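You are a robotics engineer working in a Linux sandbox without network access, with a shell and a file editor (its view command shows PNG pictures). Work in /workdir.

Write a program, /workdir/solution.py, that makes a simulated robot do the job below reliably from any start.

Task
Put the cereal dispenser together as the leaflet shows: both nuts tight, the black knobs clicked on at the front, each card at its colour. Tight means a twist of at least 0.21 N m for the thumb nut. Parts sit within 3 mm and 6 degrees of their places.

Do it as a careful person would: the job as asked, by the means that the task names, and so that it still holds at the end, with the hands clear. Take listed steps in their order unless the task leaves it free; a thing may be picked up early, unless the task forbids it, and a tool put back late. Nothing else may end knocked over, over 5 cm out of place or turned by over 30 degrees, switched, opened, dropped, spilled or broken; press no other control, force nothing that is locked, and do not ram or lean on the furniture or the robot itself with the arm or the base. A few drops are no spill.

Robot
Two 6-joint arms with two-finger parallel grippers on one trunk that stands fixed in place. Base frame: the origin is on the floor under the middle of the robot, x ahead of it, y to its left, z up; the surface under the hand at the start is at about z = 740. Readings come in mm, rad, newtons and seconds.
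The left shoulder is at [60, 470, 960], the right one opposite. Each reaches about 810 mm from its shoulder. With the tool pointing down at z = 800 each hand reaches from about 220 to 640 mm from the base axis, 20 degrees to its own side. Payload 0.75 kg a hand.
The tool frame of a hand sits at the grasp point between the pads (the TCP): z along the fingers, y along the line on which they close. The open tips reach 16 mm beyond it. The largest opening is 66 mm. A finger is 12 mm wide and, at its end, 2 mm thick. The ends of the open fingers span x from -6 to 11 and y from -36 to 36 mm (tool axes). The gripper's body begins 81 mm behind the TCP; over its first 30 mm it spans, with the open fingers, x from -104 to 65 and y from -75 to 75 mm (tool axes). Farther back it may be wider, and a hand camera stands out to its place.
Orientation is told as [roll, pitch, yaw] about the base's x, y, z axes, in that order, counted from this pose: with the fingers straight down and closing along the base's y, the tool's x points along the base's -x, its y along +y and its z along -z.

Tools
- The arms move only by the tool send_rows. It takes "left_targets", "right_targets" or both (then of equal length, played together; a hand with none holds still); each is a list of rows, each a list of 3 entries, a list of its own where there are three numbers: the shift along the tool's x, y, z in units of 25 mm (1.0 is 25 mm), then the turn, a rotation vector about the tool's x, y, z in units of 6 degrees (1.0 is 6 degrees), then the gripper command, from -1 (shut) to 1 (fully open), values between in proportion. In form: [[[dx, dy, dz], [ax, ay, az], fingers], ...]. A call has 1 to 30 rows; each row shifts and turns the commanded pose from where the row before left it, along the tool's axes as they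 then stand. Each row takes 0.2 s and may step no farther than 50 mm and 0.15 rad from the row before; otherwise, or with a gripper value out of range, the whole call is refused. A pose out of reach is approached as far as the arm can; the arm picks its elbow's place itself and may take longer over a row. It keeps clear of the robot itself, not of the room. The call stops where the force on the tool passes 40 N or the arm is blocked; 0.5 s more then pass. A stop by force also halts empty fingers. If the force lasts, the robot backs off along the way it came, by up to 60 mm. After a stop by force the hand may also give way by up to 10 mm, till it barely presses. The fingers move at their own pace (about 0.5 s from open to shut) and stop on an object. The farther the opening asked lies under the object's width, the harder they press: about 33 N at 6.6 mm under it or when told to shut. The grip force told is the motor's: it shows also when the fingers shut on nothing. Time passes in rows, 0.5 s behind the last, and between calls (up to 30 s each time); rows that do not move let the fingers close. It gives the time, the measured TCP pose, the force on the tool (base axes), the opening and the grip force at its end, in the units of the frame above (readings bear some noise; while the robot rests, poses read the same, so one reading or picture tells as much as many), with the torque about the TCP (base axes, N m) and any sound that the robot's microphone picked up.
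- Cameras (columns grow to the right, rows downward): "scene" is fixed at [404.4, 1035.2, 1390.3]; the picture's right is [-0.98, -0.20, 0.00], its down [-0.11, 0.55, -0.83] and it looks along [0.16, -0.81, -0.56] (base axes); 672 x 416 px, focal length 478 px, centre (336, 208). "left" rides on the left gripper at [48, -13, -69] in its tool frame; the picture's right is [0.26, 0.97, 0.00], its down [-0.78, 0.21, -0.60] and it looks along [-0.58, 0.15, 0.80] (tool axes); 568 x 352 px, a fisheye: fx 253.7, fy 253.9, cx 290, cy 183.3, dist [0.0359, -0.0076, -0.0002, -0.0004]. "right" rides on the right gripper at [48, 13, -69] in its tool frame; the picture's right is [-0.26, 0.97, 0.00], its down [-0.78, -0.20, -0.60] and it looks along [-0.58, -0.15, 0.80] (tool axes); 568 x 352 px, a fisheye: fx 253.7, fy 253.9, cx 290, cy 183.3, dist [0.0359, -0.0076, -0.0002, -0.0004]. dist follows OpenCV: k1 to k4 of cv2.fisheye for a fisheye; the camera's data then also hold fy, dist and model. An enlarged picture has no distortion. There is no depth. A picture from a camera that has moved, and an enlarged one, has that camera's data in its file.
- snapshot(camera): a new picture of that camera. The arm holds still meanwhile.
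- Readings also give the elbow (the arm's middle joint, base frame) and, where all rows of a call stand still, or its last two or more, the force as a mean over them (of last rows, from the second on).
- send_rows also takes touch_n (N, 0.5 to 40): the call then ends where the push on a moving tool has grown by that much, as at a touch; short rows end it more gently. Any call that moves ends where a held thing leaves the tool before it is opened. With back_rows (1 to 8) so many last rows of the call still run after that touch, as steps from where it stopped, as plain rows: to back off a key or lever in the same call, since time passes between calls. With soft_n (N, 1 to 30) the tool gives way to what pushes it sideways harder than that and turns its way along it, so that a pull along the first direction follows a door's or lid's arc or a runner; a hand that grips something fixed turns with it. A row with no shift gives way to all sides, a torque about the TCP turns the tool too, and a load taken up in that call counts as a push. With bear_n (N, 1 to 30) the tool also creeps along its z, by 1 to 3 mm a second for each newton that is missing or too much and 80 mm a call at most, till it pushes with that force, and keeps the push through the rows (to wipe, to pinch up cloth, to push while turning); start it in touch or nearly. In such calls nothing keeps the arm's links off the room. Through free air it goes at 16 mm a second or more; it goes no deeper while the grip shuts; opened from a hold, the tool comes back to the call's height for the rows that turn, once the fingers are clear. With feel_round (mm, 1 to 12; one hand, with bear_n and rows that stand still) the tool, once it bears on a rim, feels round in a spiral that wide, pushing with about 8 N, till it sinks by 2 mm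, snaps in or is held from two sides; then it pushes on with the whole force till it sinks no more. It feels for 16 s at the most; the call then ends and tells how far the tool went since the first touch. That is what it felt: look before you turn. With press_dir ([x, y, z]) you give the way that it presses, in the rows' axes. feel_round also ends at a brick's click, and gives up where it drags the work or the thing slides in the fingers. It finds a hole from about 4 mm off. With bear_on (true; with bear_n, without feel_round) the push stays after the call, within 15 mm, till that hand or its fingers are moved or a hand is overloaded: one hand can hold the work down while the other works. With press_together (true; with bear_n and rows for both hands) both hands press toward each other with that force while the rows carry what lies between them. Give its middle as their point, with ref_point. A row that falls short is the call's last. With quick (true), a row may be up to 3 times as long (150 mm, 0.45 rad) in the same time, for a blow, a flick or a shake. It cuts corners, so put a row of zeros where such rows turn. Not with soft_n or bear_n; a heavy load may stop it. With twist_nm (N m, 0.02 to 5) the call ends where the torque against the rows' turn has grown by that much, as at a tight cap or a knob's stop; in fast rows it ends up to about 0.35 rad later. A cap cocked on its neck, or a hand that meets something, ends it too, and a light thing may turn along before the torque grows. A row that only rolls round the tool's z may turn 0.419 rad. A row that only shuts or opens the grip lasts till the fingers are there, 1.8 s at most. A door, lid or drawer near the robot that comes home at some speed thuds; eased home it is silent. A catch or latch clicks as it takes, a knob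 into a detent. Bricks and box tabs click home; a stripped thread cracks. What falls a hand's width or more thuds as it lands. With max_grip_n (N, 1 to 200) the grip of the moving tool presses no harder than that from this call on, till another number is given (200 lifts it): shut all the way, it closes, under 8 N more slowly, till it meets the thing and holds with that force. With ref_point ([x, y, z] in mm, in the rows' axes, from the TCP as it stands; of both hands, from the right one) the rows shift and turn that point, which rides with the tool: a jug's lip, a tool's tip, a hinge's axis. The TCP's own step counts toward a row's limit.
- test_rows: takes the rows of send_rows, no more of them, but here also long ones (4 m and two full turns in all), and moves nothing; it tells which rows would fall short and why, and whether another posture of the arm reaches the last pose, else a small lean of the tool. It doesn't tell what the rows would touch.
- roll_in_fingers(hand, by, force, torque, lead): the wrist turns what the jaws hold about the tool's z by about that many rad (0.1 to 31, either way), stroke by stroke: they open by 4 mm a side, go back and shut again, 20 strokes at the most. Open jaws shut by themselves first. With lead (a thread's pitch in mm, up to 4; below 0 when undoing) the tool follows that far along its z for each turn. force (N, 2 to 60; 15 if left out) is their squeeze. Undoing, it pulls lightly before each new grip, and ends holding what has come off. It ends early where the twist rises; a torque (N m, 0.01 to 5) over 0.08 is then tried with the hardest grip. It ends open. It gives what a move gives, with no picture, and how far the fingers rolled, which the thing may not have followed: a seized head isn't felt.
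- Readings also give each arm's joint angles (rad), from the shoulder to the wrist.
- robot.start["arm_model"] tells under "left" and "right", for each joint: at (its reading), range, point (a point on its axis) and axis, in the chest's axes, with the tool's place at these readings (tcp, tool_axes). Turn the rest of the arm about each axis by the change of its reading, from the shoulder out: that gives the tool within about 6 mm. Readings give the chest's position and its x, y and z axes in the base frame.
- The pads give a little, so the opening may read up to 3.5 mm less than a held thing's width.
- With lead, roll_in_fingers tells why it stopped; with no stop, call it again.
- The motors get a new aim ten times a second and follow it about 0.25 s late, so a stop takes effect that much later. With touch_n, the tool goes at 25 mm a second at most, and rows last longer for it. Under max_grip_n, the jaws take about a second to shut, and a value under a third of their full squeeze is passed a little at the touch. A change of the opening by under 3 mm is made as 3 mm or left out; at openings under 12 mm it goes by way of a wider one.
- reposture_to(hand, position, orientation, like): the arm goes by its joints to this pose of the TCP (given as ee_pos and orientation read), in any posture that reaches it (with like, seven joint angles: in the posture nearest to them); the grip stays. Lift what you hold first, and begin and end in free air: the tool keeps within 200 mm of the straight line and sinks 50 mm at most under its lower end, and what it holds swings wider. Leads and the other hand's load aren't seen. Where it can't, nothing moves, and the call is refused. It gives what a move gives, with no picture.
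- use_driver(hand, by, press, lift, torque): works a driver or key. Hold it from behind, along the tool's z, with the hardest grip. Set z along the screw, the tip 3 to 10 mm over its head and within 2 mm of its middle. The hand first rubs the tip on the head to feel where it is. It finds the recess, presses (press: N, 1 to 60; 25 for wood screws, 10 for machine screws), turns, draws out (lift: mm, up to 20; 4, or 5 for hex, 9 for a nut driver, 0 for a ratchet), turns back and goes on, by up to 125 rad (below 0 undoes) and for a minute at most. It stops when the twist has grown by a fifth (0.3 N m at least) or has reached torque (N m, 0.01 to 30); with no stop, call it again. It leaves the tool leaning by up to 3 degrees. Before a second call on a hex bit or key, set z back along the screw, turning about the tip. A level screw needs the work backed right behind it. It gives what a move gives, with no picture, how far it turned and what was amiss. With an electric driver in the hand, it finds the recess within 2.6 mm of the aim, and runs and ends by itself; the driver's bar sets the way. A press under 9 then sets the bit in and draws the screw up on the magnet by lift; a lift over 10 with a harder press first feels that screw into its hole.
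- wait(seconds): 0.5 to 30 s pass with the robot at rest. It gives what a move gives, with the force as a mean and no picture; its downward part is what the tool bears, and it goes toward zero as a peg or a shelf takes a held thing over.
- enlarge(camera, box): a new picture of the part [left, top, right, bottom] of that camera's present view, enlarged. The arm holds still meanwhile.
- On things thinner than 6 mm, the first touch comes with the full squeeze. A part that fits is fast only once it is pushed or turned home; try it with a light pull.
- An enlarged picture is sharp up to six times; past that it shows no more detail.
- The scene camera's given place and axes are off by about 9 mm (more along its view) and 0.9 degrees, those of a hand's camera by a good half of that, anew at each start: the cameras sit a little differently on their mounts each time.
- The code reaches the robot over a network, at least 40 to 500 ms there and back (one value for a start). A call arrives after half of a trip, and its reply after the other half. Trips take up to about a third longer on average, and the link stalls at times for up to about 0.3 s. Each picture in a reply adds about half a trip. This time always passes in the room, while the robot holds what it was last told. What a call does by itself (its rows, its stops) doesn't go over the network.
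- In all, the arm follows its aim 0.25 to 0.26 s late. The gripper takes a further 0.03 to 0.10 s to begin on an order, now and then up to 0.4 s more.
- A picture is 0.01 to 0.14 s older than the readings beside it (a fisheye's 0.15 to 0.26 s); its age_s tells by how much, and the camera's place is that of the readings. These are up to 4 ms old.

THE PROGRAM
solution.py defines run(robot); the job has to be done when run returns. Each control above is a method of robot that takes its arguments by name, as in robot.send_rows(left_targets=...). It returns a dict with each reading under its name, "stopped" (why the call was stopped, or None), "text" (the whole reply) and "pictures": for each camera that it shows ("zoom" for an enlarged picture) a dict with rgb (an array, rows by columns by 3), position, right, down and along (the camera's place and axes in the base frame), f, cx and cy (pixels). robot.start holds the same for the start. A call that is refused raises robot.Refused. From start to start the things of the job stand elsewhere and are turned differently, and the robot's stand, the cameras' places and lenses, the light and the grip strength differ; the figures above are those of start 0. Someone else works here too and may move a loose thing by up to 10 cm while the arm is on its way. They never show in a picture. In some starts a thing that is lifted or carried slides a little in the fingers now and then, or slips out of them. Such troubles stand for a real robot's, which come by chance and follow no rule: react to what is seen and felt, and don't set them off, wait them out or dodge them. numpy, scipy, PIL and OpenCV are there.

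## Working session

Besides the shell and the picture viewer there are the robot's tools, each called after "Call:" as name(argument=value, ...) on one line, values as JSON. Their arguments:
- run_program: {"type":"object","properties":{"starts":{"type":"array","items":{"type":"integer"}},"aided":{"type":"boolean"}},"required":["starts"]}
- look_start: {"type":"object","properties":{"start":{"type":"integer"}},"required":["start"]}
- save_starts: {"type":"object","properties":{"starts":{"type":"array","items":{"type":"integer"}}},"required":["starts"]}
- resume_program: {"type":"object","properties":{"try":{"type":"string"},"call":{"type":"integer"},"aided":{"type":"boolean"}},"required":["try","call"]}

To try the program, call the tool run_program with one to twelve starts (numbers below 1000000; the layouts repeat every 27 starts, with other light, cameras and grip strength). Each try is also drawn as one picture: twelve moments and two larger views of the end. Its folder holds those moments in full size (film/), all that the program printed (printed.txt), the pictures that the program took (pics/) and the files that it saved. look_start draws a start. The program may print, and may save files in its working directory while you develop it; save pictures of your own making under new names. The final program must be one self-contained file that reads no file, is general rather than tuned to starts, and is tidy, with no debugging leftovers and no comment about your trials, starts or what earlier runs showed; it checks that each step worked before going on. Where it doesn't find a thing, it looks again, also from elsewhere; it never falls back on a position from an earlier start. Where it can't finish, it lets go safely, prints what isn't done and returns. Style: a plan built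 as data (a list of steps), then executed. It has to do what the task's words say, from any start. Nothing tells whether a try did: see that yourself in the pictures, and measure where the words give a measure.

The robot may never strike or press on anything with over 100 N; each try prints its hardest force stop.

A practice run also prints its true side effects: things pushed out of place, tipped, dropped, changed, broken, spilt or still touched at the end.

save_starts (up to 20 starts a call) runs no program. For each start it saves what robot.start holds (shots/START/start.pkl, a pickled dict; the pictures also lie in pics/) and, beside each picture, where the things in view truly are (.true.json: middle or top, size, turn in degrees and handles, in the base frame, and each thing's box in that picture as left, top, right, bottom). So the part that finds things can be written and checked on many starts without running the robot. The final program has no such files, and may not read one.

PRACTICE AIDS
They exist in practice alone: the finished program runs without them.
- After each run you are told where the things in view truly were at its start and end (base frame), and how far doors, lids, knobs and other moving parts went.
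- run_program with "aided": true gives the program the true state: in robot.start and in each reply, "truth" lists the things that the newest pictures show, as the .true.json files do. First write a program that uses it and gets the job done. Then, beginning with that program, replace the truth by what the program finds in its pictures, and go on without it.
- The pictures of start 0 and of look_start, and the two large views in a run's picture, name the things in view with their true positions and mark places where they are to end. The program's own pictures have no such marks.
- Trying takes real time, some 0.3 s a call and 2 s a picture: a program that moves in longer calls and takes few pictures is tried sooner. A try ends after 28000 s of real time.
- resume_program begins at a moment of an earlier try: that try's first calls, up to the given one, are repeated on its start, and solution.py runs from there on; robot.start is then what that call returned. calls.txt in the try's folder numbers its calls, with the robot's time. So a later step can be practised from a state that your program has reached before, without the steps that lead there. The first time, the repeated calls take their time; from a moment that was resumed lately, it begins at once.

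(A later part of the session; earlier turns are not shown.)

```bash
cd /workdir && cat src/c_parts.py src/j_moves.py
```

```text
# ------------------------------------------------------------------------------------------------
# The kit. Each part's frame lies under its middle as it rests on the table; -y is its front.
# ------------------------------------------------------------------------------------------------

STATION, POST, AXIS = 58.0, 125.2, 20.0     # the stand's two stations and posts, and their y
POST_TOP, STUD_TOP, SLOT = 105.0, 132.8, -54.0
BRIDGE_TOP = POST_TOP + 12
CHUTE_FOOT = BRIDGE_TOP - 24
THREAD, PITCH = 7.5, 1.25       # how far over the bridge a nut meets its thread, and what a turn takes it down
PADDLES = 9.35      # the y of the paddles' middle on their wheel
SOCKET = 14.5       # how far a knob slips onto its shaft before it has to be pressed
FORWARD, HUB = np.array([0.0, 1.0, 0.0]), np.array([0.0, 0.0, 20.0])       # a wheel's axis, and a point on it


def stand_shape():
    s = Shape()
    s.loop(rect(143, 64.9, 0))
    s.loop(rect(143, 17.3, 19.8, 0, -47.6))
    s.line((-143, 64.9, 13.8), (143, 64.9, 13.8))
    s.loop(rect(101.4, 29.2, 13.8, 0, AXIS), True)
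    s.loop(rect(101.4, 29.2, 6.6, 0, AXIS))
    s.outline += list(zip(rect(143, 65, 13), np.roll(rect(143, 65, 13), -1, 0)))
    s.block(-143, 143, -64.9, 64.9, 0, 6.6)
    s.frame(143, 64.9, [(0, 101.4, AXIS, 29.2)], 0, 13.8)
    s.block(-143, 143, -64.9, -30.3, 0, 19.8)
    for k in (-1, 1):
        s.line((k * 143, -30.3, 13.8), (k * 143, 64.9, 13.8))
        s.line((k * 143, 64.9, 0), (k * 143, 64.9, 13.8))
        s.line((k * 143, -64.9, 0), (k * 143, -64.9, 19.8))
        s.loop(rect(28.6, 2.3, 19.8, k * STATION, SLOT))
        s.loop(np.array([(k * STATION + x * 28.2, -65.3, z) for x, z in ((-1, 5.4), (1, 5.4), (1, 16.3), (-1, 16.3))]))
        for r, low, high, top in ((8.9, 13.8, POST_TOP, 8.9), (3.7, POST_TOP, STUD_TOP, 3.0)):
            s.rod((k * POST, AXIS, low), (k * POST, AXIS, high), r)
            s.ring((k * POST, AXIS, high), top)
        s.ring((k * POST, AXIS, 13.8), 8.9)
    return s


def pan_shape():
    s = Shape()
    for outline in (True, False):       # the rim's inner edge counts twice: the outer one shows only against the dark
        s.loop(rect(98.5, 26.4, 17.9), outline)
    s.loop(rect(99.7, 27.8, 18))
    s.loop(rect(99.8, 28, 2))
    s.loop(rect(97.6, 24.6, 4.1))
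    s.frame(99.8, 28, [(0, 98.9, 0, 26.8)], 0.5, 17.5)
    return s


def bridge_shape():
    s = Shape()
    for half, x in (((141, 29.5), 0), ((23, 23), -STATION), ((23, 23), STATION)):
        low, high = rect(*half, 0.3, x), rect(*half, 11.7, x)
        s.loop(high, True)
        s.loop(low)
        s.sides(low, high)
    for k in (-1, 1):
        s.ring((k * POST, 0, 11.7), 4.3)
    s.frame(141, 29.5, [(k * STATION, 23, 0, 23) for k in (-1, 1)], 0.3, 11.7)
    return s


def box_shape(hx, hy, height):
    s = Shape()
    low, high = rect(hx, hy, 0), rect(hx, hy, height)
    s.loop(high, True)
    s.loop(low)
    s.sides(low, high)
    s.solid(low, high)
    return s


def full_rack_shape():
    s = box_shape(40, 42, 16)
    for k in (-1, 1):
        low, high = rect(28, 2, 16, 0, k * 24), rect(28, 2, 47, 0, k * 24)
        s.loop(high, True)
        s.loop(low)
        s.sides(low, high)
        s.solid(low, high)
    return s


def nut_shape():
    s = Shape()
    for r, low, high in ((8.6, 0, 4.8), (14.05, 4.8, 14.8)):
        s.rod((0, 0, low), (0, 0, high), r)
        s.ring((0, 0, low), r)
    s.ring((0, 0, 14.8), 14.05, outline=True)
    s.ring((0, 0, 14.8), 4.2, outline=True)
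    s.ring((0, 0, 0), 4.2)
    return s


def chute_shape():
    s = Shape()
    for k in (-1, 1):
        for r in (29, 26):
            top = [((k * r, -r, 84), (k * r, r, 84))] + [((m * 5.5, k * r, 84), (m * r, k * r, 84)) for m in (-1, 1)]
            slot = [((m * 5.5, k * r, 84), (m * 5.5, k * r, 50)) for m in (-1, 1)]
            slot.append(((-5.5, k * r, 50), (5.5, k * r, 50)))
            s.edges += top + slot
            s.outline += top
            s.marks += slot + [((k * r, -4, 84), (k * r, 4, 84))]
        s.block(k * 26, k * 29, -29, 29, 24, 84)
        s.block(-29, 29, k * 26, k * 29, 24, 50)
        for m in (-1, 1):
            s.block(m * 5.5, m * 29, k * 26, k * 29, 24, 84)
            s.line((m * 5.5, k * 26, 84), (m * 5.5, k * 29, 84))
    s.loop(rect(28.8, 28.8, 24))
    s.loop(rect(29, 29, 27.8))
    s.loop(rect(20.2, 20.2, 0))
    s.sides(rect(29, 29, 24), rect(29, 29, 84))
    s.solid(rect(20.2, 20.2, 0), rect(22.5, 22.5, 12), rect(22.5, 22.5, 24))
    s.block(-29, 29, -29, 29, 24, 28)
    return s


def wheel_shape():
    s = Shape()
    for a, b in ((-40.5, -14.5), (33.2, 40.5)):
        s.rod((0, a, 20), (0, b, 20), 5)
    for y in (-40.5, 40.5):
        s.ring((0, y, 20), 4.6, FORWARD)
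    for k in range(6):
        T = pose((0, 0, 20), ry(k * math.pi / 3))
        faces = [apply(T, [(5, -14.5, t), (22.4, -14.5, t), (22.4, 33.2, t), (5, 33.2, t)]) for t in (-1.3, 1.3)]
        for face in faces:
            s.sides(face[:-1], face[1:])
        s.solid(*faces, apply(T, [(0, -14.5, 0), (0, 33.2, 0)]))
    for k in (-1, 1):
        corners = [(k * 5, -14.5, 20), (k * 22.4, -14.5, 20), (k * 22.4, 33.2, 20), (k * 5, 33.2, 20)]
        s.outline += list(zip(corners, corners[1:]))
        s.outline += [((k * 5, -40, 20), (k * 5, -14.5, 20)), ((k * 11.2, -14.5, 39), (k * 11.2, 33.2, 39))]
        s.marks += [((k * 4.8, -40, 21.5), (k * 4.8, -24, 21.5)), ((k * 3.5, -40.5, 23.5), (0, -40.5, 24.8))]
    return s


def knob_shape():
    s = Shape()
    s.rod((0, 0, 0), (0, 0, 20.5), 16.2)
    s.ring((0, 0, 20.5), 16.2, outline=True)
    s.ring((0, 0, 0), 16.2)
    s.ring((0, 0, 22), 14.9)
    s.ring((0, 0, 0), 6.5)
    return s


def hopper_shape():
    s = Shape(clear=True)
    for half, z, outline in ((48, 98, True), (45, 98, True), (32.4, 0, True), (26.3, 10, True), (29.3, 10, False)):
        s.loop(rect(half, half, z), outline)
    s.sides(rect(47.2, 47.2, 45), rect(47.2, 47.2, 98))
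    s.sides(rect(29.2, 29.2, 11.3), rect(47.2, 47.2, 45))
    s.sides(rect(31.6, 31.6, 0), rect(31.6, 31.6, 11.3))
    s.frame(48, 48, [(0, 45, 0, 45)], 45, 98)
    s.solid(rect(32.4, 32.4, 0), rect(32.4, 32.4, 12), rect(48, 48, 45))
    return s


def lid_shape():
    s = Shape()
    s.loop(rect(50, 50, 10.9), True)
    s.loop(rect(50, 50, 7.7))
    s.loop(rect(43.5, 43.5, 0))
    s.block(-50, 50, -50, 50, 7.7, 10.9)
    s.block(-43.5, 43.5, -43.5, 43.5, 0, 7.7)
    for r, low, high in ((7.9, 10.9, 18.7), (11.8, 18.7, 31.6)):
        s.rod((0, 0, low), (0, 0, high), r)
        s.ring((0, 0, low), r)
    s.ring((0, 0, 31.6), 11.8, outline=True)
    return s


def leaflet_shape():
    s = Shape()
    low, high = np.array([(-210.4, 0, 2), (210.4, 0, 2)]), np.array([(-210.4, 157, 253), (210.4, 157, 253)])
    s.loop(np.vstack([low, high[::-1]]))
    s.outline += [tuple(low), tuple(high)]
    steps = [low + (high - low) * k / 6 for k in range(7)]
    for a, b in zip(steps, steps[1:]):
        s.solid(a, b, a * [1, 1, 0], b * [1, 1, 0])
    return s


@dataclass(eq=False)
class Kind:
    name: str
    shape: Shape
    period: float       # the turn about its upright after which it looks the same; 0 if it is round
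    count: int
    plain: float = 1.0  # how plainly its edges show
    after: object = None        # of a toppled thing: its kind when it is turned one step toward upright,
    step: np.ndarray = None     # and that kind's frame in this one's

    def toppled(self, R, period=2 * math.pi):
        """The kind of the same thing as it rests after falling over by R."""
        low, high = self.shape.moved(pose(R=R)).bounds
        step = pose(-np.r_[(low + high)[:2] / 2, low[2]], R)
        return replace(self, shape=self.shape.moved(step), period=period, after=self, step=step)

    def variants(self, T):
        """The poses that the thing can't be told apart in."""
        turns = round(2 * math.pi / self.period) if self.period else 1
        return [T @ pose(R=rz(k * self.period)) for k in range(turns)]

    def footprint(self, T):
        (x0, y0, _), (x1, y1, _) = self.shape.bounds
        corners = circle((0, 0, 0), x1, n=8) if not self.period else [(x0, y0, 0), (x1, y0, 0), (x1, y1, 0), (x0, y1, 0)]
        return apply(T, corners)[:, :2]


STAND = Kind("stand", stand_shape(), 2 * math.pi, 1)
BRIDGE = Kind("bridge", bridge_shape(), math.pi, 1)
PAN = Kind("pan", pan_shape(), math.pi, 1)
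FULL_RACK = Kind("rack", full_rack_shape(), math.pi, 1)
RACK = Kind("rack", box_shape(40, 42, 16), math.pi, 1)
CARD = Kind("card", box_shape(27.9, 1.85, 42), 2 * math.pi, 2)
NUT = Kind("nut", nut_shape(), 0, 2)
CHUTE = Kind("chute", chute_shape(), math.pi, 2)
WHEEL = Kind("wheel", wheel_shape(), 2 * math.pi, 2)
KNOB = Kind("knob", knob_shape(), 0, 2)
HOPPER = Kind("hopper", hopper_shape(), math.pi / 2, 2, 0.65)
LID = Kind("lid", lid_shape(), math.pi / 2, 2)
LEAFLET = Kind("leaflet", leaflet_shape(), 2 * math.pi, 1)
BUILT = Kind("dispenser", box_shape(141, 40, 200), math.pi, 1)
KIT = STAND, BRIDGE, PAN, LID, CHUTE, FULL_RACK, WHEEL, HOPPER, KNOB, NUT
NUT_ON_RIM, KNOB_ON_RIM = (kind.toppled(rx(90 * DEG)) for kind in (NUT, KNOB))
TOPPLED = (NUT_ON_RIM, KNOB_ON_RIM, NUT_ON_RIM.toppled(rx(90 * DEG), 0), KNOB_ON_RIM.toppled(rx(90 * DEG), 0),
           CHUTE.toppled(rx(90 * DEG)), CHUTE.toppled(rx(90 * DEG) @ rz(90 * DEG)), HOPPER.toppled(rx(71.5 * DEG)))


def postures(kind):
    """The kinds of one thing in all ways that it may come to rest."""
    return [other for other in (*KIT, *TOPPLED) if other.name == kind.name and kind is not RACK] or [kind]
# ------------------------------------------------------------------------------------------------
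# Taking and putting.
# ------------------------------------------------------------------------------------------------

SEEN = 0.33         # the match from which a thing counts as seen where it is believed to be


class Moved(Trouble):
    """A thing was not where it was believed to be, and has been found again."""


def make_sure_of(w, thing):
    """Look from elsewhere for a thing that wasn't seen, and raise Moved unless it is where it was."""
    before = thing.T
    find_again(w, thing)
    length, turn = apart(before, thing.T)
    if max(length, turn * thing.kind.shape.radius) > 8:
        raise Moved(f"the {thing.kind.name} has been moved")


def pad_pose(arm):
    return arm.T @ pose(PAD)


def approach(w, arm, thing, grip):
    """Come over the thing, make sure of where it is, come down round it and close the fingers."""
    make_room(w, arm, [arm.solve(thing.T @ grip.before)])
    over = shifted(thing.T @ grip.before, grip.lift * UP)
    travel(w, arm, over, grip.opening)
    anchor = thing.parent if thing.kind is CARD and thing.parent else thing
    steady(w, arm, [anchor])
    if anchor.parent is None:
        w.loosen(anchor, 1.5 * ON_TABLE[0], 80 / anchor.kind.shape.radius * ON_TABLE[1])
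    point = apply(thing.T, (apply(grip.pose, PAD)[0] / 2, 0, 10)) if thing.kind is STAND else thing.middle
    matches, views = observe(w, list(dict.fromkeys([anchor, thing])), point, thing.kind.shape.radius + 10, [arm, None])
    if matches[0] < SEEN:
        make_sure_of(w, anchor)
        travel(w, arm, over, grip.opening)
    elif thing.kind.shape.marks and thing.parent is None:
        T = right_way_round([w.recall(view) for view in views], thing.kind, thing.T, w.bodies([thing]))
        if apart(T, thing.T)[1] > 1:
            w.rest(thing, T, 1, 1)
            raise Moved(f"the {thing.kind.name} stands the other way round")
    T = thing.T @ grip.before
    slide(arm, shifted(T, (grip.lift - 19) * UP), 80)
    arm.settle(shifted(T, (grip.lift - 19) * UP), 1.2, tries=2)
    slide(arm, shifted(T, 1.5 * UP), 50, learn=False)
    if arm.T[2, 3] - T[2, 3] > 5:
        arm.lower(min(7, arm.T[2, 3] - T[2, 3]))
    if arm.T[2, 3] - T[2, 3] > 6:
        raise Trouble(f"the fingers didn't get down round the {thing.kind.name}")
    miss = arm.settle(T, 0.8, PAD, tries=2)
    width = arm.grip(0)
    note("gripped", thing.kind.name, arm.side, "tilt", grip.tilt, "miss", round(miss, 1), "width", width, "of", grip.width, arm.squeeze)  #dbg
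    if not holding(arm, grip):
        raise Trouble(f"the fingers missed the {thing.kind.name}")


def holding(arm, grip):
    return max(0.8, grip.width - 5.5) < arm.width < grip.width + 3.5


def take(w, arm, thing, grip):
    """Take the thing and lift it out of where it is."""
    if arm.held is thing:
        return
    w.trying = thing, arm, grip
    approach(w, arm, thing, grip)
    w.trying = None
    depth = thing.seat.depth if thing.seat else 11 * (thing.kind is CARD)
    w.put(thing, arm, arm.T @ inv(grip.pose), 0.2, 0.2)
    w.loosen(thing, (1.2, 0.4, 1.2), (1.5, 2, 1.5 + apart(grip.pose, grip.before)[1] / DEG / 4), pad_pose(arm))
    arm.held, thing.grip, thing.seat = thing, grip, None
    slide(arm, shifted(arm.T, (depth + 25) * UP), 50, learn=False)
    check_hold(w, arm, [arm, None])


def check_hold(w, arm, cameras, also=(), point=None, radius=None):
    """Make sure that the thing is in the fingers, and see how it sits there."""
    thing = arm.held
    if not holding(arm, thing.grip):
        raise Trouble(f"the {thing.kind.name} has slipped out")
    w.loosen(thing, (1.5, 0.1, 1.5), (0.7, 3.5, 0.7), pad_pose(arm))
    point, radius = (thing.middle, thing.kind.shape.radius + 5) if point is None else (point, radius)
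    matches, _ = observe(w, [*also, thing], point, radius, cameras)
    note("in hand", thing.kind.name, (twist_of(thing.local @ thing.grip.pose, PAD) * [1, 1, 1, 57, 57, 57]).round(1), np.round(matches, 2))  #dbg
    return matches


def believe_seated(w, thing, T):
    seat = thing.seat
    w.put(thing, seat.base, T, (0.7 * seat.play, 0.7 * seat.play, 0.3), (0.4, 0.4, 40 * seat.play / thing.kind.shape.radius))


def let_go(w, arm, seat):
    """Open the fingers, believe the thing to be in the seat, and draw the hand away."""
    thing = arm.held
    narrow = thing.kind is WHEEL and seat.base      # deep in the chute or wide open, the fingers would wedge
    if narrow and offset(thing, seat)[2] < 4:
        slide(arm, holding_at(thing, seat, 5, offset(thing, seat)[:2] / 2), 25, learn=False)
    arm.grip(arm.width + 4 if narrow else thing.grip.opening)
    arm.held = None
    if seat.base is None:
        w.rest(thing, thing.T, 1.5, 2)
    else:
        thing.seat = seat
        believe_seated(w, thing, seat.T)
    slide(arm, shifted(arm.T, thing.grip.lift * seat.T[:3, 2]), 70, learn=False)


def set_down(w, arm, spot):
    """Stand the thing in the hand on the table."""
    thing = arm.held
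    make_room(w, arm, [arm.solve(spot.T @ thing.grip.pose)])
    travel(w, arm, spot.out(22) @ inv(thing.local))
    check_hold(w, arm, [arm])
    slide(arm, spot.out(6) @ inv(thing.local), 60)
    slide(arm, spot.out(-1.5) @ inv(thing.local), 25, learn=False)
    let_go(w, arm, spot)
    observe(w, [thing], thing.middle, thing.kind.shape.radius + 10, [arm, None])


def offset(thing, seat):
    """How the thing stands to its seat: a twist in the seat's axes. A wheel may stand at any turn."""
    if thing.kind is WHEEL:
        return twist_of(inv(seat.T) @ thing.T, HUB) * [1, 1, 1, 1, 0, 1]
    return twist_of(inv(seat.T) @ thing.T, np.zeros(3))


def check_fit(w, arm, seat, cameras):
    """See how the thing in the hand stands to its seat."""
    thing, stand = arm.held, w.of(STAND)[0]
    w.loosen(stand, 0.5 * ON_TABLE[0], 0.2 * ON_TABLE[1])
    point = apply(seat.out(seat.depth), thing.kind.shape.middle * [1, 1, 0.3])
    matches = check_hold(w, arm, cameras, list(dict.fromkeys([stand, seat.base])), point, thing.kind.shape.radius + 25)
    if max(matches[:-1]) < 0.25:
        find_again(w, stand)
        raise Moved("the stand has been moved")
    note("check fit", thing.kind.name, (offset(thing, seat) * [1, 1, 1, 57, 57, 57]).round(2))  #dbg
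    return offset(thing, seat)


def holding_at(thing, seat, out, aside=(0, 0)):
    """The tool's pose at which the thing in it is that far out of its seat and aside."""
    return seat.out(out) @ pose((*aside, 0)) @ inv(thing.local)


def line_up(w, arm, seat, cameras, out):
    """Hold the thing that far out of its seat, as exactly in line with it as the cameras can tell."""
    for _ in range(3):
        check_fit(w, arm, seat, cameras)
        T = holding_at(arm.held, seat, out)
        length, turn = apart(arm.T, T)
        if length < 5 and turn < 1.5 * DEG:
            break
        slide(arm, T, 40)


def sink(arm, seat):
    """Lower the thing onto its seat, and on into it if it enters. Tells how far out of its seat it ends."""
    thing, entered = arm.held, seat.depth - min(3.5, 0.65 * seat.depth)
    for again in range(4):
        arm.lower(offset(thing, seat)[2] - entered + max(2.5, 1 + 1.5 * again))
        note("lowered", (offset(thing, seat) * [1, 1, 1, 57, 57, 57]).round(2), arm.force)  #dbg
        if offset(thing, seat)[2] < entered:
            return push_in(arm, seat, offset(thing, seat)[:2] / 2, max(0.5, seat.short - 2))
        if again and offset(thing, seat)[2] > seat.depth - 1.5:
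            break
    return offset(thing, seat)[2]


def push_in(arm, seat, aside, till):
    """Move the thing straight into its seat, bit by bit, while it goes. Tells how far out of its seat it ends."""
    thing, held_up = arm.held, 0
    while held_up < 2:
        before = offset(thing, seat)[2]
        aim = max(till - 3.5, before - 7)
        slide(arm, holding_at(thing, seat, aim - 2 * held_up, aside), 25, learn=False)
        note("sink", round(aim, 1), (offset(thing, seat) * [1, 1, 1, 57, 57, 57]).round(2), arm.force)  #dbg
        if offset(thing, seat)[2] < till:
            break
        held_up = held_up + 1 if offset(thing, seat)[2] > before - 1.5 else 0
    return offset(thing, seat)[2]


def is_seated(thing, seat, short=0.0):
    miss = offset(thing, seat)
    raised = miss[2] + 100 * abs(miss[4]) * (thing.kind is PAN)     # the pan may catch on the rim with one end
    return raised < short + min(3.0, 0.5 * seat.depth) and norm(miss[:2]) < 3.5 and norm(miss[3:5]) < 3.5 * DEG


def poise(arm, seat, spot):
    thing = arm.held
    miss = arm.poise(holding_at(thing, seat, seat.depth, spot), thing.local[:3, 3],
                     thing.kind.shape.bounds[1][:2].max() if thing.kind.period else 5)
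    note("poised", spot, round(miss, 1), (offset(thing, seat) * [1, 1, 1, 57, 57, 57]).round(2))  #dbg


def fingers_fit(arm, seat, out):
    """Whether the fingers stay off what the thing in them is to sit on, when it is that far out of its seat."""
    T = inv(seat.base.T) @ holding_at(arm.held, seat, out)
    return seat.base.kind.shape.distance(apply(T, jaws_shape(2 * round(arm.width / 2)).skin(7))).min() > 0


def peck(w, arm, seat, cameras):
    """Bring the thing down on spots ever farther round its seat, till it goes in."""
    thing = arm.held
    for k, spot in enumerate(spots(18)):
        if k % 3 == 0:
            line_up(w, arm, seat, cameras, seat.depth + 5)
            if not fingers_fit(arm, seat, seat.short + 2.5):
                raise Trouble(f"the {thing.kind.name} sits too deep in the fingers")
        poise(arm, seat, spot)
        if sink(arm, seat) < seat.short + min(5, 0.7 * seat.depth):
            check_fit(w, arm, seat, cameras)
            if is_seated(thing, seat, seat.short):
                return
        out = offset(thing, seat)[2]
        if out < seat.depth - 6:
            slide(arm, holding_at(thing, seat, seat.depth + 5, offset(thing, seat)[:2]), 25, learn=False)
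        else:
            arm.lower(out - seat.depth - 5, learn=True)
    raise Trouble(f"the {thing.kind.name} didn't go into its place")


def bring_over(w, arm, seat):
    """Carry the thing in the hand over its seat, and have the other hand watch. Gives the cameras to look with."""
    thing = arm.held
    travel(w, arm, holding_at(thing, seat, seat.depth + 18))
    watching = watch(w, w.other(arm), seat.out(seat.depth)[:3, 3], arm.solve(seat.T @ thing.grip.pose))
    return [arm, None] + [w.other(arm)] * watching


def confirm(w, arm, thing, cameras):
    """See that the thing that was let go sits in its seat. If it doesn't, learn where it is and raise Trouble."""
    seat, stand, radius = thing.seat, w.of(STAND)[0], thing.kind.shape.radius
    for slack in (1.5, 5.0, 5.0):
        w.put(thing, seat.base, seat.T, slack, 40 * slack / radius)
        if thing.kind is WHEEL:
            w.loosen(thing, 0, 15 * FORWARD, thing.T @ pose(HUB))
        w.loosen(stand, slack / 3 * ON_TABLE[0], slack / 8 * ON_TABLE[1])
        match = observe(w, list(dict.fromkeys([stand, seat.base, thing])), thing.middle, radius + 15 * slack, cameras)[0][-1]
        note("placed", thing.kind.name, (offset(thing, seat) * [1, 1, 1, 57, 57, 57]).round(2), round(match, 2))  #dbg
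        if match >= SEEN and (thing.kind is KNOB or is_seated(thing, seat, 2.0 * (thing.kind is NUT))):
            believe_seated(w, thing, blend(seat.T, thing.T, 1.0 if thing.kind is WHEEL else 0.5))
            thing.done = True
            return
        if slack < 2:
            watch(w, arm, thing.middle)
    if match < SEEN:
        with contextlib.suppress(Trouble):
            find_again(w, thing, fallen=True)
    if match < SEEN and thing.seat:     # it was seen seated in the hand, and lies nowhere else
        believe_seated(w, thing, seat.T)
        thing.missing, thing.done = False, True
        return
    raise Trouble(f"the {thing.kind.name} doesn't sit in its place")


def insert(w, arm, seat):
    """Put the thing in the hand into its seat."""
    thing = arm.held
    cameras = bring_over(w, arm, seat)
    peck(w, arm, seat, cameras)
    let_go(w, arm, seat)
    confirm(w, arm, thing, cameras)


def free_up(w, thing, keep_out=()):
    """The ways of taking the thing. If there is none, neighbours that keep the hands from it are set aside first."""
    if not can_take(w, thing):
        near = loose_near(w, thing, 150)[:5]
        group = next((group for count in (1, 2) for group in itertools.combinations(near, count) if can_take(w, thing, group)), ())
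        note("free up", thing.kind.name, [other.kind.name for other in group])  #dbg
        for other in group:
            set_aside(w, other, [*keep_out, circle(thing.middle, thing.kind.shape.radius + 70)[:, :2]])
    return holds(w, thing)


def set_aside(w, thing, keep_out, spared=()):
    """Put the thing down outside these polygons; smaller ones may have to make way. Tells whether there was a place."""
    lesser = [other for other in loose_near(w, thing, math.inf)
              if other.kind.shape.radius < thing.kind.shape.radius and other not in spared and thing.parent is None]
    ways = holds(w, thing)
    direct = way_aside(w, thing, ways, keep_out, lesser=lesser)
    way = direct or way_aside(w, thing, easy_holds(w, thing), keep_out, lesser=lesser)
    note("aside", thing.kind.name, way and (round(way[0], 1), way[1].side, way[2].tilt, way[3].T[:2, 3].round(), [t.kind.name for t in way[4]], bool(direct)))  #dbg
    if not ways or not way:
        return False
    _, arm, grip, spot, first = way
    if first:
        for other in first:
            set_aside(w, other, [*keep_out, thing.kind.footprint(spot.T)], spared)
        return set_aside(w, thing, keep_out, [*spared, *first])
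    if direct:
        take(w, arm, thing, grip)
    elif way_toward(w, thing, ways, spot):
        arm, spot = fetch(w, thing, spot)
    else:
        return False
    set_down(w, arm, spot)
    return True


def empty_hands(w):
    """Stand what the hands hold on the table."""
    for arm in w.arms:
        if arm.held:
            way = way_aside(w, arm.held, holds(w, arm.held))
            if not way:
                raise Trouble(f"there is no room for the {arm.held.kind.name}")
            set_down(w, arm, way[3])


def turn_up(w, thing):
    """Turn a toppled part one step toward upright, or else bring it to where that can be done."""
    empty_hands(w)
    kind, ways = thing.kind, free_up(w, thing)
    turns = righting(kind, ways)
    thing.kind = kind.after
    way = way_aside(w, thing, [(cost, arm, turned) for cost, arm, _, turned in turns],
                    onward=righting(kind.after, easy_holds(w, thing)) if kind.after.after else None)
    thing.kind = kind
    way = way or way_aside(w, thing, ways, onward=righting(kind, easy_holds(w, thing)))
    if not way:
        raise Trouble(f"no grip serves to right the {kind.name}")
    _, arm, grip, spot, _ = way
    first = next((before for *_, before, turned in turns if turned is grip), grip)
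    note("turn up", kind.name, len(ways), len(turns), round(way[0], 1), arm.side, grip.tilt, spot.T[:2, 3].round(), first is not grip)  #dbg
    take(w, arm, thing, first)
    if first is not grip:
        thing.kind, thing.grip, thing.failed = kind.after, grip, ()
        w.put(thing, arm, thing.T @ kind.step, 1.0, 2.0)
    set_down(w, arm, spot)


def set_upright(w, thing):
    for _ in range(6):
        if not thing.kind.after:
            return
        turn_up(w, thing)
        find_again(w, thing, fallen=True)
    raise Trouble(f"the {thing.kind.name} keeps toppling")


def fetch(w, thing, seat):
    """Get the thing into a hand in a grip that serves the seat, by way of the table if need be."""
    for _ in range(4):
        ways = free_up(w, thing)
        if not ways:
            raise Trouble(f"the {thing.kind.name} is out of reach")
        direct = next(iter(seating_ways(w, thing, ways[:120], seat)), None)
        penalty = math.inf if (thing.parent, thing.grip) in thing.failed[-1:] else 0
        aside = None if direct and (direct[0] + penalty < 5 or thing.kind is CARD) else way_toward(w, thing, ways, seat)
        note("ways", thing.kind.name, len(ways), *[way and (round(way[0], 1), way[1].side, way[2].tilt, way[3].T[:2, 3].round()) for way in (direct, aside)])  #dbg
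        if direct and (aside is None or direct[0] + penalty < aside[0] + 0.5):
            _, arm, grip, seat = direct
            take(w, arm, thing, grip)
            return arm, seat
        aside = aside or way_aside(w, thing, ways)
        if aside is None:
            break
        take(w, aside[1], thing, aside[2])
        set_down(w, aside[1], aside[3])
    raise Trouble(f"no grip on the {thing.kind.name} serves its place")
```

```bash
cd /workdir && cat src/i_grips.py dev/droptest.py dev/stub.py dev/harness.py dev/post.py
```

```text
# ------------------------------------------------------------------------------------------------
# Grips and seats, and the choice of a hand and a grip that serve both to take a part and to put it.
# ------------------------------------------------------------------------------------------------

PAD = np.array([2.0, 0.0, 10.0])        # where the pads press, in the tool's frame
CENTRED = PAD * [0, 1, 1]               # the same on the axis that the wrist rolls about
QUARTERS = np.arange(4) * math.pi / 2
ALL_ROUND = np.arange(24) * math.pi / 12
TILTS = (0, 10, 20, 30, 40, 50, 60, 70, -15, -30)


@dataclass(eq=False)
class Grip:
    pose: np.ndarray        # the tool in the frame of the thing, once it is held
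    before: np.ndarray      # the same before the fingers close; they turn a light thing to suit them
    width: float
    opening: float
    lift: float             # how far the hand has to rise to be well over the thing
    tilt: float
    cost: float


def pinches(kind, point, yaws, width, opening, tilts=TILTS, skews=(0,), cost=0.0, pad=PAD):
    """Grips at a point of the thing, leaning in these directions, that the fingers can come down to."""
    for yaw, tilt, skew_by in itertools.product(yaws, tilts, skews):
        held, before = (pose(point - R @ pad, R) for R in (aimed(yaw + s * DEG, tilt * DEG) for s in (0, skew_by)))
        fingers = apply(before, jaws_shape(opening).skin(7))
        fingers = fingers[fingers[:, 2] < kind.shape.bounds[1][2]]
        if all(kind.shape.distance(fingers + up * UP).min() > 1 for up in (0, 10, 25, 40, 55)):
            lift = kind.shape.bounds[1][2] - fingers[:, 2].min() + 25
            yield Grip(held, before, width, opening, lift, tilt,
                       cost + (tilt / 35) ** 2 + 0.4 * (tilt < 0) + abs(skew_by) / 6)


def wall_pinches(kind, half, z, offsets, cost):
    for yaw, side, offset in itertools.product(QUARTERS, (-1, 1), offsets):
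        yield from pinches(kind, rz(yaw) @ [offset, side * half, z], [yaw], 3, 24, skews=(0, -12, 12, -24, 24),
                           cost=cost + abs(offset) / 20)


def toppled_grips(kind):
    points, width, opening = {
        "nut": ([(0, -3.4, 14) if kind.period else (0, 0, 10.5)], 28, 44),
        "knob": ([(0, -2, 17) if kind.period else (0, 0, 12)], 32.4, 48),
        "chute": ([(0, -12, 43)], 58, WIDE),
        "hopper": (apply(kind.step, [(-46.5, -22, 89), (46.5, -22, 89)]), 3, 24),
    }[kind.name]
    yaws, tilts = QUARTERS[1::2] if kind.period else ALL_ROUND[::3], (0, 20, 30, 40, 50, 60, -20, -30, -40, -50)
    skews = (0, -12, 12, -24, 24) if width < 5 else (0,)
    return [grip for point in points for grip in pinches(kind, point, yaws, width, opening, tilts, skews, pad=CENTRED)]


@functools.lru_cache(None)
def grips(kind):
    lengthwise, crosswise = QUARTERS[::2], QUARTERS[1::2]
    if kind.after:
        return toppled_grips(kind)
    ways = {
        STAND: [pinches(kind, (k * POST, AXIS, z), ALL_ROUND, 15.5, 48, tilts, pad=PAD * [0.5, 0, 0] - depth * UP)
                for k in (-1, 1) for z, depth, tilts in ((46, 6, (40, 50)), (62, 6, (60, 70)))],
        PAN: [pinches(kind, (0, 0, 16), lengthwise, 55, WIDE)],
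        BRIDGE: [pinches(kind, (0, 0, 9), lengthwise, 59, WIDE)],
        CARD: [pinches(kind, (0, 0, 32), lengthwise, 4, 20)],
        NUT: [pinches(kind, (0, 0, 10.5), ALL_ROUND, 28, 44, (0, 20, 40, 55), pad=CENTRED)],
        CHUTE: [pinches(kind, (0, 0, 62), crosswise, 58, WIDE), pinches(kind, (0, 0, 42), lengthwise, 58, WIDE, cost=0.5),
                wall_pinches(kind, 27.5, 76, (0, 13), 1.5),
                *[pinches(kind, rz(yaw) @ [-15, 0, 72], [yaw], 58, WIDE, (40, 50, 60, 70), cost=1.0) for yaw in QUARTERS]],
        WHEEL: [pinches(kind, (0, PADDLES, 37.5), crosswise, 24.6, 34)],
        KNOB: [pinches(kind, (0, 0, 14), ALL_ROUND, 32.4, 48, (0, 15, 30, 45, 60), pad=CENTRED)],
        HOPPER: [wall_pinches(kind, 46.5, 88, (0, -18), 0.0)],
        LID: [pinches(kind, (0, 0, 25), ALL_ROUND, 23.6, 40, pad=CENTRED)],
    }
    found = [grip for way in ways[kind] for grip in way]
    return [grip for grip in found if not (kind is CHUTE and grip.width < 5 and abs(apply(grip.pose, PAD)[0]) < 10)]


@dataclass(eq=False)
class Seat:
    base: Thing | None      # what the part sits on; None for the table
    local: np.ndarray       # where, in the frame of the base
    depth: float = 0.0      # how far out of its seat the part is when it first meets the base
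    play: float = 1.0
    short: float = 0.0      # how far from home the part may be let go, as the fingers can't follow it all the way

    @property
    def T(self):
        return self.local if self.base is None else self.base.T @ self.local

    def turned(self, turn):
        return replace(self, local=self.local @ pose(R=rz(turn)))

    def variants(self, kind):
        period = kind.period or math.pi / 6
        return [self.turned(k * period) for k in range(round(2 * math.pi / period))]

    @property
    def inward(self):
        return -self.T[:3, 2]

    def out(self, by):
        """The part's pose when it is that far out of its seat."""
        return self.T @ pose((0, 0, by))


def strain(arm, poses, room=None, opening=WIDE):
    """How awkward it is for the arm to take these poses in turn; None if it can't, or has no room at the first."""
    path = []
    for T in poses:
        path.append(arm.solve(T, SPARE))
        if path[-1] is None or np.abs(path[-1] - path[max(0, len(path) - 2)]).max() > 0.9:
            return None
    if room and not room.clear(path[0], opening):
        return None
    path = np.abs(path)
    excess = np.maximum(0, [0.95 - path[:, 2].min(), 0.6 - path[:, 4].min(), path[:, [3, 5]].max() - 2.4])
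    return float((excess ** 2).sum() / 0.12 + 0.3 * path[0, 5])


def taking(arm, T, grip, room=None):
    """The strain of taking a thing that stands at T."""
    heights = 0, -5, grip.lift / 2, grip.lift + 8
    return strain(arm, (shifted(T @ grip.before, up * UP) for up in heights), room, grip.opening)


def putting(arm, seat, grip, room=None):
    """The strain of putting a thing into its seat, and of drawing the hand away."""
    lift = max(seat.depth + 22, grip.lift)
    return strain(arm, (seat.out(by) @ grip.pose for by in (0, -6, lift / 2, lift + 8)), room, grip.opening)


def cheapest(ways):
    return sorted(ways, key=lambda way: way[0])


@contextlib.contextmanager
def supposing(thing, T):
    """Within this, the thing counts as standing at T."""
    before, thing.parent, thing.local = (thing.parent, thing.local), None, T
    try:
        yield
    finally:
        thing.parent, thing.local = before


def dislike(thing, arm, grip):
    """The cost of a hold, which is greater if one like it has failed."""
    return grip.cost + sum(1.0 * (grip.tilt == before.tilt) + 0.7 * (apart(grip.pose, before.pose)[1] < 0.6)
                           for other, before in thing.failed if other is arm)


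def each_hold(w, thing, gone=()):
    """The ways of taking the thing where it is, as (cost, arm, grip)."""
    for arm in w.arms:
        room = Room(w, arm, [thing, thing.seat and thing.seat.base], gone, True)
        for grip in grips(thing.kind):
            if (cost := taking(arm, thing.T, grip, room)) is not None:
                yield dislike(thing, arm, grip) + cost, arm, grip


def holds(w, thing):
    return [(0.0, thing.parent, thing.grip)] if thing.parent in w.arms else cheapest(each_hold(w, thing))


def easy_holds(w, thing):
    """The ways of taking the thing that might be had if it stood elsewhere."""
    return cheapest((dislike(thing, arm, grip), arm, grip) for grip in grips(thing.kind) for arm in w.arms if grip.cost < 2.2)


def can_take(w, thing, gone=()):
    return thing.parent in w.arms or any(each_hold(w, thing, gone))


def loose_near(w, thing, within):
    """The parts that stand on the table near the thing, nearest first."""
    gaps = {t: gap(t.footprint, thing.footprint) for t in w.things
            if t is not thing and t.parent is None and t.kind not in (STAND, RACK, LEAFLET)}
    return sorted((t for t in gaps if gaps[t] < within), key=gaps.get)


def seating_ways(w, thing, ways, seat):
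    """Those of these holds that also serve the seat, as (cost, arm, grip, seat), cheapest first."""
    rooms = {arm: Room(w, arm, [seat.base], [thing], True) for arm in w.arms}
    if seat.base:
        ways = [way for way in ways if abs(way[2].tilt) <= {NUT: 0, WHEEL: 50}.get(thing.kind, 90)]
    if thing.kind is KNOB and seat.base:        # the nearer hand has to hold against it from behind
        ways = [way for way in ways if way[1] is not w.nearer(seat.T[:3, 3])]
    return cheapest((cost + more, arm, grip, variant) for variant in seat.variants(thing.kind) for cost, arm, grip in ways
                    if (more := putting(arm, variant, grip, rooms[arm])) is not None)


def free_places(w, thing, keep_out, lesser):
    """Poses on the table, clear of the other things but the lesser ones, and of these polygons.

    Each row tells how roomy the place is, its x, y and yaw, and as bits which lesser things are in it."""
    grid = Grid(4.0)
    table, free = grid.paint(np.zeros(grid.size, np.uint8), w.table, 1), np.ones(grid.size, np.uint8)
    for polygon in [t.footprint for t in w.things if t not in (thing, *lesser) and t.parent not in w.arms] + list(keep_out):
        grid.paint(free, polygon, 0)
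    clearance = cv2.distanceTransform(free, cv2.DIST_L2, 3) * grid.cell * table
    taken, disc = np.zeros(grid.size, np.int32), cv2.getStructuringElement(cv2.MORPH_ELLIPSE, (9, 9))
    for k, other in enumerate(lesser):
        taken |= cv2.dilate(grid.paint(np.zeros_like(free), other.footprint, 1), disc).astype(np.int32) << k
    corners = thing.kind.footprint(np.eye(4))
    rim = np.vstack([np.linspace(a, b, 12) for a, b in zip(corners, np.roll(corners, 1, 0))])
    centres = np.mgrid[240:700:12, -680:680:12].reshape(2, -1).T
    centres = centres[grid.read(clearance, centres) > 20]
    places = []
    for yaw in ALL_ROUND:
        points = centres[:, None] + np.vstack([rim, rim / 2]) @ rz(yaw)[:2, :2].T
        room = grid.read(clearance, points).min(1)
        bits = np.bitwise_or.reduce(grid.read(taken, points), axis=1)
        places.append(np.c_[room, centres, np.full(len(room), yaw), bits][room >= 14])
    return np.vstack(places)


def hinders(w, thing, T, gone):
    """Whether the thing, standing at T, would keep the hands from a neighbour, or the built dispenser from it."""
    built = Thing(BUILT)
    built.local = on_table(*HOME) @ pose((0, AXIS, 0))
    with supposing(thing, T):
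        w.things.append(built)
        shut_in = not can_take(w, thing, [*w.of(STAND), *gone])
        w.things.remove(built)
        return shut_in or any(not can_take(w, t, gone) and can_take(w, t, [thing, *gone])
                              for t in loose_near(w, thing, 110) if t not in gone)


def way_aside(w, thing, ways, keep_out=(), onward=None, lesser=()):
    """A hold and a place on the table where the thing is easy to take: (cost, arm, grip, spot, things to move first).

    If onward holds are given, the thing has to be easy to take there in one of them."""
    room = functools.cache(lambda arm, gone: Room(w, arm, gone=[thing, *gone], alone=True))
    ways = ways[:40]
    if not ways or onward == []:
        return None
    places = free_places(w, thing, keep_out, lesser)
    costs = (norm(places[:, 1:3] - thing.T[:2, 3], axis=1) / 300 + np.maximum(0, 50 - places[:, 0]) / 15
             + np.maximum(0, 230 + thing.kind.shape.radius - places[:, 1]) / 25 + 4.0 * np.bitwise_count(places[:, 4].astype(int)))
    for users in filter(None, (ways, onward)):
        reach = np.min([norm(places[:, 1:3] - arm.shoulder[:2], axis=1) for arm in {way[1] for way in users}], 0)
        costs += np.maximum(0, np.abs(reach - 420) - 110) / 40
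    found = []
    for k in np.argsort(costs + 1.5 * np.random.default_rng(0).random(len(costs)))[:2500]:
        spot = Seat(None, on_table(*places[k, 1:4]))
        gone = tuple(other for i, other in enumerate(lesser) if int(places[k, 4]) >> i & 1)
        there = next(((cost + more, arm, grip) for cost, arm, grip in ways
                      if (more := putting(arm, spot, grip, room(arm, gone))) is not None), None)
        if there:
            again = next((cost + more for cost, arm, grip, *_ in onward[:60]
                          if (more := taking(arm, spot.T, grip, room(arm, gone))) is not None), None) if onward else 0
            if again is not None:
                found.append((costs[k] + there[0] + again, *there[1:], spot, gone))
        if len(found) >= 50:
            break
    found = cheapest(found)
    return next((way for way in found if not hinders(w, thing, way[3].T, way[4])), found[0] if found else None)


def way_toward(w, thing, ways, seat):
    """A way aside to where the thing can be taken in a grip that serves the seat."""
    return way_aside(w, thing, ways, onward=seating_ways(w, thing, easy_holds(w, thing), seat))


def righting(kind, ways):
    """Those holds on a toppled part with which it can be turned a step toward upright: (cost, arm, grip, grip after that)."""
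    turned = [(*way, replace(way[2], pose=inv(kind.step) @ way[2].pose, lift=kind.after.shape.middle[2] + 30)) for way in ways]
    palm = np.vstack(palm_shape(1).hulls)
    return [way for way in turned if apply(way[3].pose, palm)[:, 2].min() > 4 and abs(way[3].pose[2, 1]) < 0.1]
import sys
sys.path.insert(0,'/workdir/dev')
from harness import *
NM={'nut':'thumb nut','knob':'wheel knob','chute':'cereal chute','hopper':'cereal hopper'}
def tr(w,arm,kind,p,tag):
    snap(w,arm); T=list(w.robot.truth); snap(w); T+=w.robot.truth
    t=min((t for t in T if t['name']==NM[kind.name]),key=lambda t:norm(np.array(t['centre'][:2])-p),default=None)
    note(tag,kind.name,t and (t['tilt'],t['foot_top_z'],(np.array(t['centre'][:2])-p).round(),t['centre'],t['yaw']))
def run(robot):
    w=state(robot,37,0); rng=np.random.default_rng(w.robot.n)
    for kind in (NUT,KNOB,CHUTE,HOPPER):
      for thing in w.of(kind):
            try:
                ways=holds(w,thing); way=way_aside(w,thing,ways)
                if not way: continue
                _,arm,grip,spot,_=way
                take(w,arm,thing,grip)
                for _ in range(300):
                    a=rng.uniform(*{NUT:(70,125),KNOB:(70,125),CHUTE:(45,70),HOPPER:(50,70)}[kind])*DEG
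                    P=pose(spot.T[:3,3]+[0,0,kind.shape.radius+rng.uniform(10,70)],rz(rng.uniform(0,7))@rx(a)@rz(rng.uniform(0,7)))@pose(-kind.shape.middle)
                    q=arm.solve(P@inv(thing.local),SPARE)
                    if q is not None and Room(w,arm).clear(q,66) and strain(arm,[P@inv(thing.local)])<1.5: break
                travel(w,arm,P@inv(thing.local)); p=thing.middle[:2]
                arm.grip(66); arm.rest(2); tr(w,arm,kind,p,'DROP'); arm.width=0
                raise Trouble('dropped')
            except Trouble as e:
                for k in range(3):
                    try: recover(w,e); break
                    except Trouble as e2: note('TROUBLE',e2); e=e2
                else: w.things.remove(thing)
                tr(w,arm,kind,thing.T[:2,3],'AFTER')
import sys
sys.path.insert(0,'/workdir/dev')
from harness import *
def run(robot):
    drive(robot)
from lib import *
import lib,io,traceback
class Counter:
    def __init__(s,robot,n0=0): s._r=robot; s.start=robot.start; s.Refused=robot.Refused; s.n=n0; s.t=0; s.truth=None
    def __getattr__(s,k):
        f=getattr(s._r,k)
        def g(**kw):
            r=f(**kw); s.n+=1; s.t=r.get('time',s.t)
            if r.get('truth'): s.truth=r['truth']
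            if 'out of reach' in r['text']: note('SHORT',[l for l in r['text'].split('\n') if 'out of reach' in l])
            if r.get('stopped') or k=='roll_in_fingers' or 'ound' in r['text'].split('\n')[0]: note('CALL',k,r.get('stopped'),'|',' '.join(l for l in r['text'].split('\n') if not l.startswith(('left_','right_','chest','time')))[:300])
            if r.get('heard'): note('SOUND',k,repr(r['heard']))
            return r
        return g
KINDS={k:v for k,v in vars(lib).items() if isinstance(v,Kind)}
KINDS.update({f'TOPPLED{i}':k for i,k in enumerate(TOPPLED)})
class P(pickle.Pickler):
    def persistent_id(s,o):
        if isinstance(o,Counter): return 'robot'
        if isinstance(o,Kind): return next((k for k,v in KINDS.items() if v is o),None)
def save(w,name):
    P(open(name,'wb')).dump((w,w.robot.start))
def restore(name,robot):
    class U(pickle.Unpickler):
        def persistent_load(s,i): return robot if i=='robot' else KINDS[i]
    w,start=U(open(name,'rb')).load(); robot.start=start
    return w
def begin(robot,resume=None,n0=0):
    c=Counter(robot,n0); lib.DEV['robot']=c; lib.DEV['log']=open('log.txt','w',buffering=1)
    if resume: return restore(resume,c)
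    c.start={k:v for k,v in robot.start.items()}
    return World(c)
import re
def brief(w): return ' '.join(f'{t.kind.name[:3]}{np.r_[t.T[:3,3]-[0,0,740],yaw_of(t.T)/DEG].round().astype(int).tolist()}'.replace(' ','') for t in w.things)
def drive(robot,upto=None,frm=None,after=None):
    """frm=(run, index of the last step done)"""
    start=re.search(r'start(\d+)',os.getcwd()).group(1); first=0
    if frm:
        f=glob.glob(f'/workdir/runs/{frm[0]:03d}_start{start}*/state_{frm[1]}_*.pkl')[0]; first=frm[1]+1
        w=begin(robot,f,int(f.rsplit('_',1)[1][:-4]))
    else: w=begin(robot)
    try:
        for k,step in list(enumerate(lib.PLAN))[first:upto]:
            note('STEP',k,step.name)
            if not perform(w,step): note('FAILED',k,step.name); break
            save(w,f'state_{k}_{w.robot.n}.pkl')
            if k<2: note(brief(w))
        else:
            if after: after(w)
    except Exception: note('ERROR',traceback.format_exc())
    note('END',brief(w))
    if w.robot.truth: final(w)
    return w
def _case(w,things,views):
    for v in views:
        a=v.camera.parent
        if a and v.fisheye:
            d=apart(v.told,a.reading@w.mounts[a.side])
            if d[0]>.4: note('CREEP',a.side,round(d[0],2),round(d[1]*57,2),v.picture.get('age_s'))
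    if not os.path.exists('/workdir/dev/KEEP'): return
    V=[(dict(v.picture,rgb=cv2.imencode('.jpg',v.rgb,[cv2.IMWRITE_JPEG_QUALITY,98,cv2.IMWRITE_JPEG_SAMPLING_FACTOR,cv2.IMWRITE_JPEG_SAMPLING_FACTOR_444])[1],extra=(v.q,v.stray,v.blinds)),v.camera.parent) for v in views]
    P(open(f'case_{w.robot.n:04d}.pkl','wb')).dump((w,things,V))
lib.DEV['case']=_case
def case(f):
    class U(pickle.Unpickler):
        def persistent_load(s,i): return None if i=='robot' else KINDS[i]
    w,things,V=U(open(f,'rb')).load()
    views=[w.view(dict(p,rgb=cv2.imdecode(p['rgb'],1)),a) for p,a in V]
    for v,(p,a) in zip(views,V):
        if 'extra' in p: v.q,v.stray,v.blinds=p['extra']
        elif a:
            ms=[m for m in moves(f.split('/')[-2]) if m['side']==a.side and m['n']<=int(f[-8:-4])][-4:]
            v.q=min(ms,key=lambda m:norm((a.links(m['q'])[0]@w.mounts[a.side])[:3,3]-v.told[:3,3]))['q']
        w.recall(v)
    return w,things,views
_send=Arm.send
def _logged(s,rows,**o):
    q0=s.q; aim=s.aim; r=_send(s,rows,**o)
    pickle.dump(dict(n=s.robot.n,side=s.side,rows=len(rows),q0=q0,q=s.q,aim=aim,goal=s.goal,way=s.way.copy(),edges=s.edges.copy(),force=s.force,torque=s.reply[s.side+'_torque'],held=s.held and s.held.kind.name,by=[f.name for f in traceback.extract_stack()[-6:-1]],stopped=r,o=o),open('moves.pkl','ab'))
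    return r
Arm.send=_logged
def moves(d):
    f=open(f'/workdir/runs/{d}/moves.pkl','rb'); out=[]
    while True:
        try: out.append(pickle.load(f))
        except EOFError: return out
F=np.array([1,1,1,57,57,57])
def retry(w,fn):
    out=[]
    assert perform(w,Step('x',lambda w:out.append(fn())))
    return out[0]
def state(robot,run,k):
    start=re.search(r'start(\d+)',os.getcwd()).group(1)
    f=glob.glob(f'/workdir/runs/{run:03d}_start{start}*/state_{k}_*.pkl')[0]
    return begin(robot,f,int(f.rsplit('_',1)[1][:-4]))
def truth(w,*names): note('truth',*[(t['name'],t['centre'],t['yaw'],t['tilt'],t['foot_top_z']) for t in w.robot.truth or [] if any(n in t['name'] for n in names)])

def final(w):
    T=[]
    for cam in ('left','right','scene'):
        w.robot.snapshot(camera=cam); T+=[t for t in w.robot.truth if not any(t['name']==u['name'] and t['centre']==u['centre'] for u in T)]
    for box in ([250,150,450,300],):
        w.robot.enlarge(camera='scene',box=box); T+=[t for t in w.robot.truth if not any(t['name']==u['name'] and t['centre']==u['centre'] for u in T)]
    st=next(t for t in T if 'stand' in t['name']); R=rz(st['yaw']*DEG)
    note('FINAL',*[f"{t['name'].split()[-1]}{((np.array(t['centre'])-[*st['centre'][:2],740])@R).round().astype(int).tolist()}{int((t['yaw']-st['yaw']+45)%90-45)}/{t['tilt']}".replace(' ','') for t in sorted(T,key=lambda t:t['name']) if t is not st])
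import sys; sys.path.insert(0,'/workdir/dev')
from harness import *
for d in sys.argv[1:]:
  d=glob.glob(f'/workdir/runs/{d}*')[0]; last=None
  for l in open(d+'/log.txt'):
    m=re.match(r'\[(\d+) .*\] posture (\d):.*?@\[ *(\S+)\. +(\S+)\.\]',l)
    if m:
        w,things,V=case(f'{d}/case_{int(m[1]):04d}.pkl'); print(m[1],things[0].kind.name,end=' '); t0=time.time()
        posture(w,things[0],V,np.array([float(m[3]),float(m[4]),750]))
```

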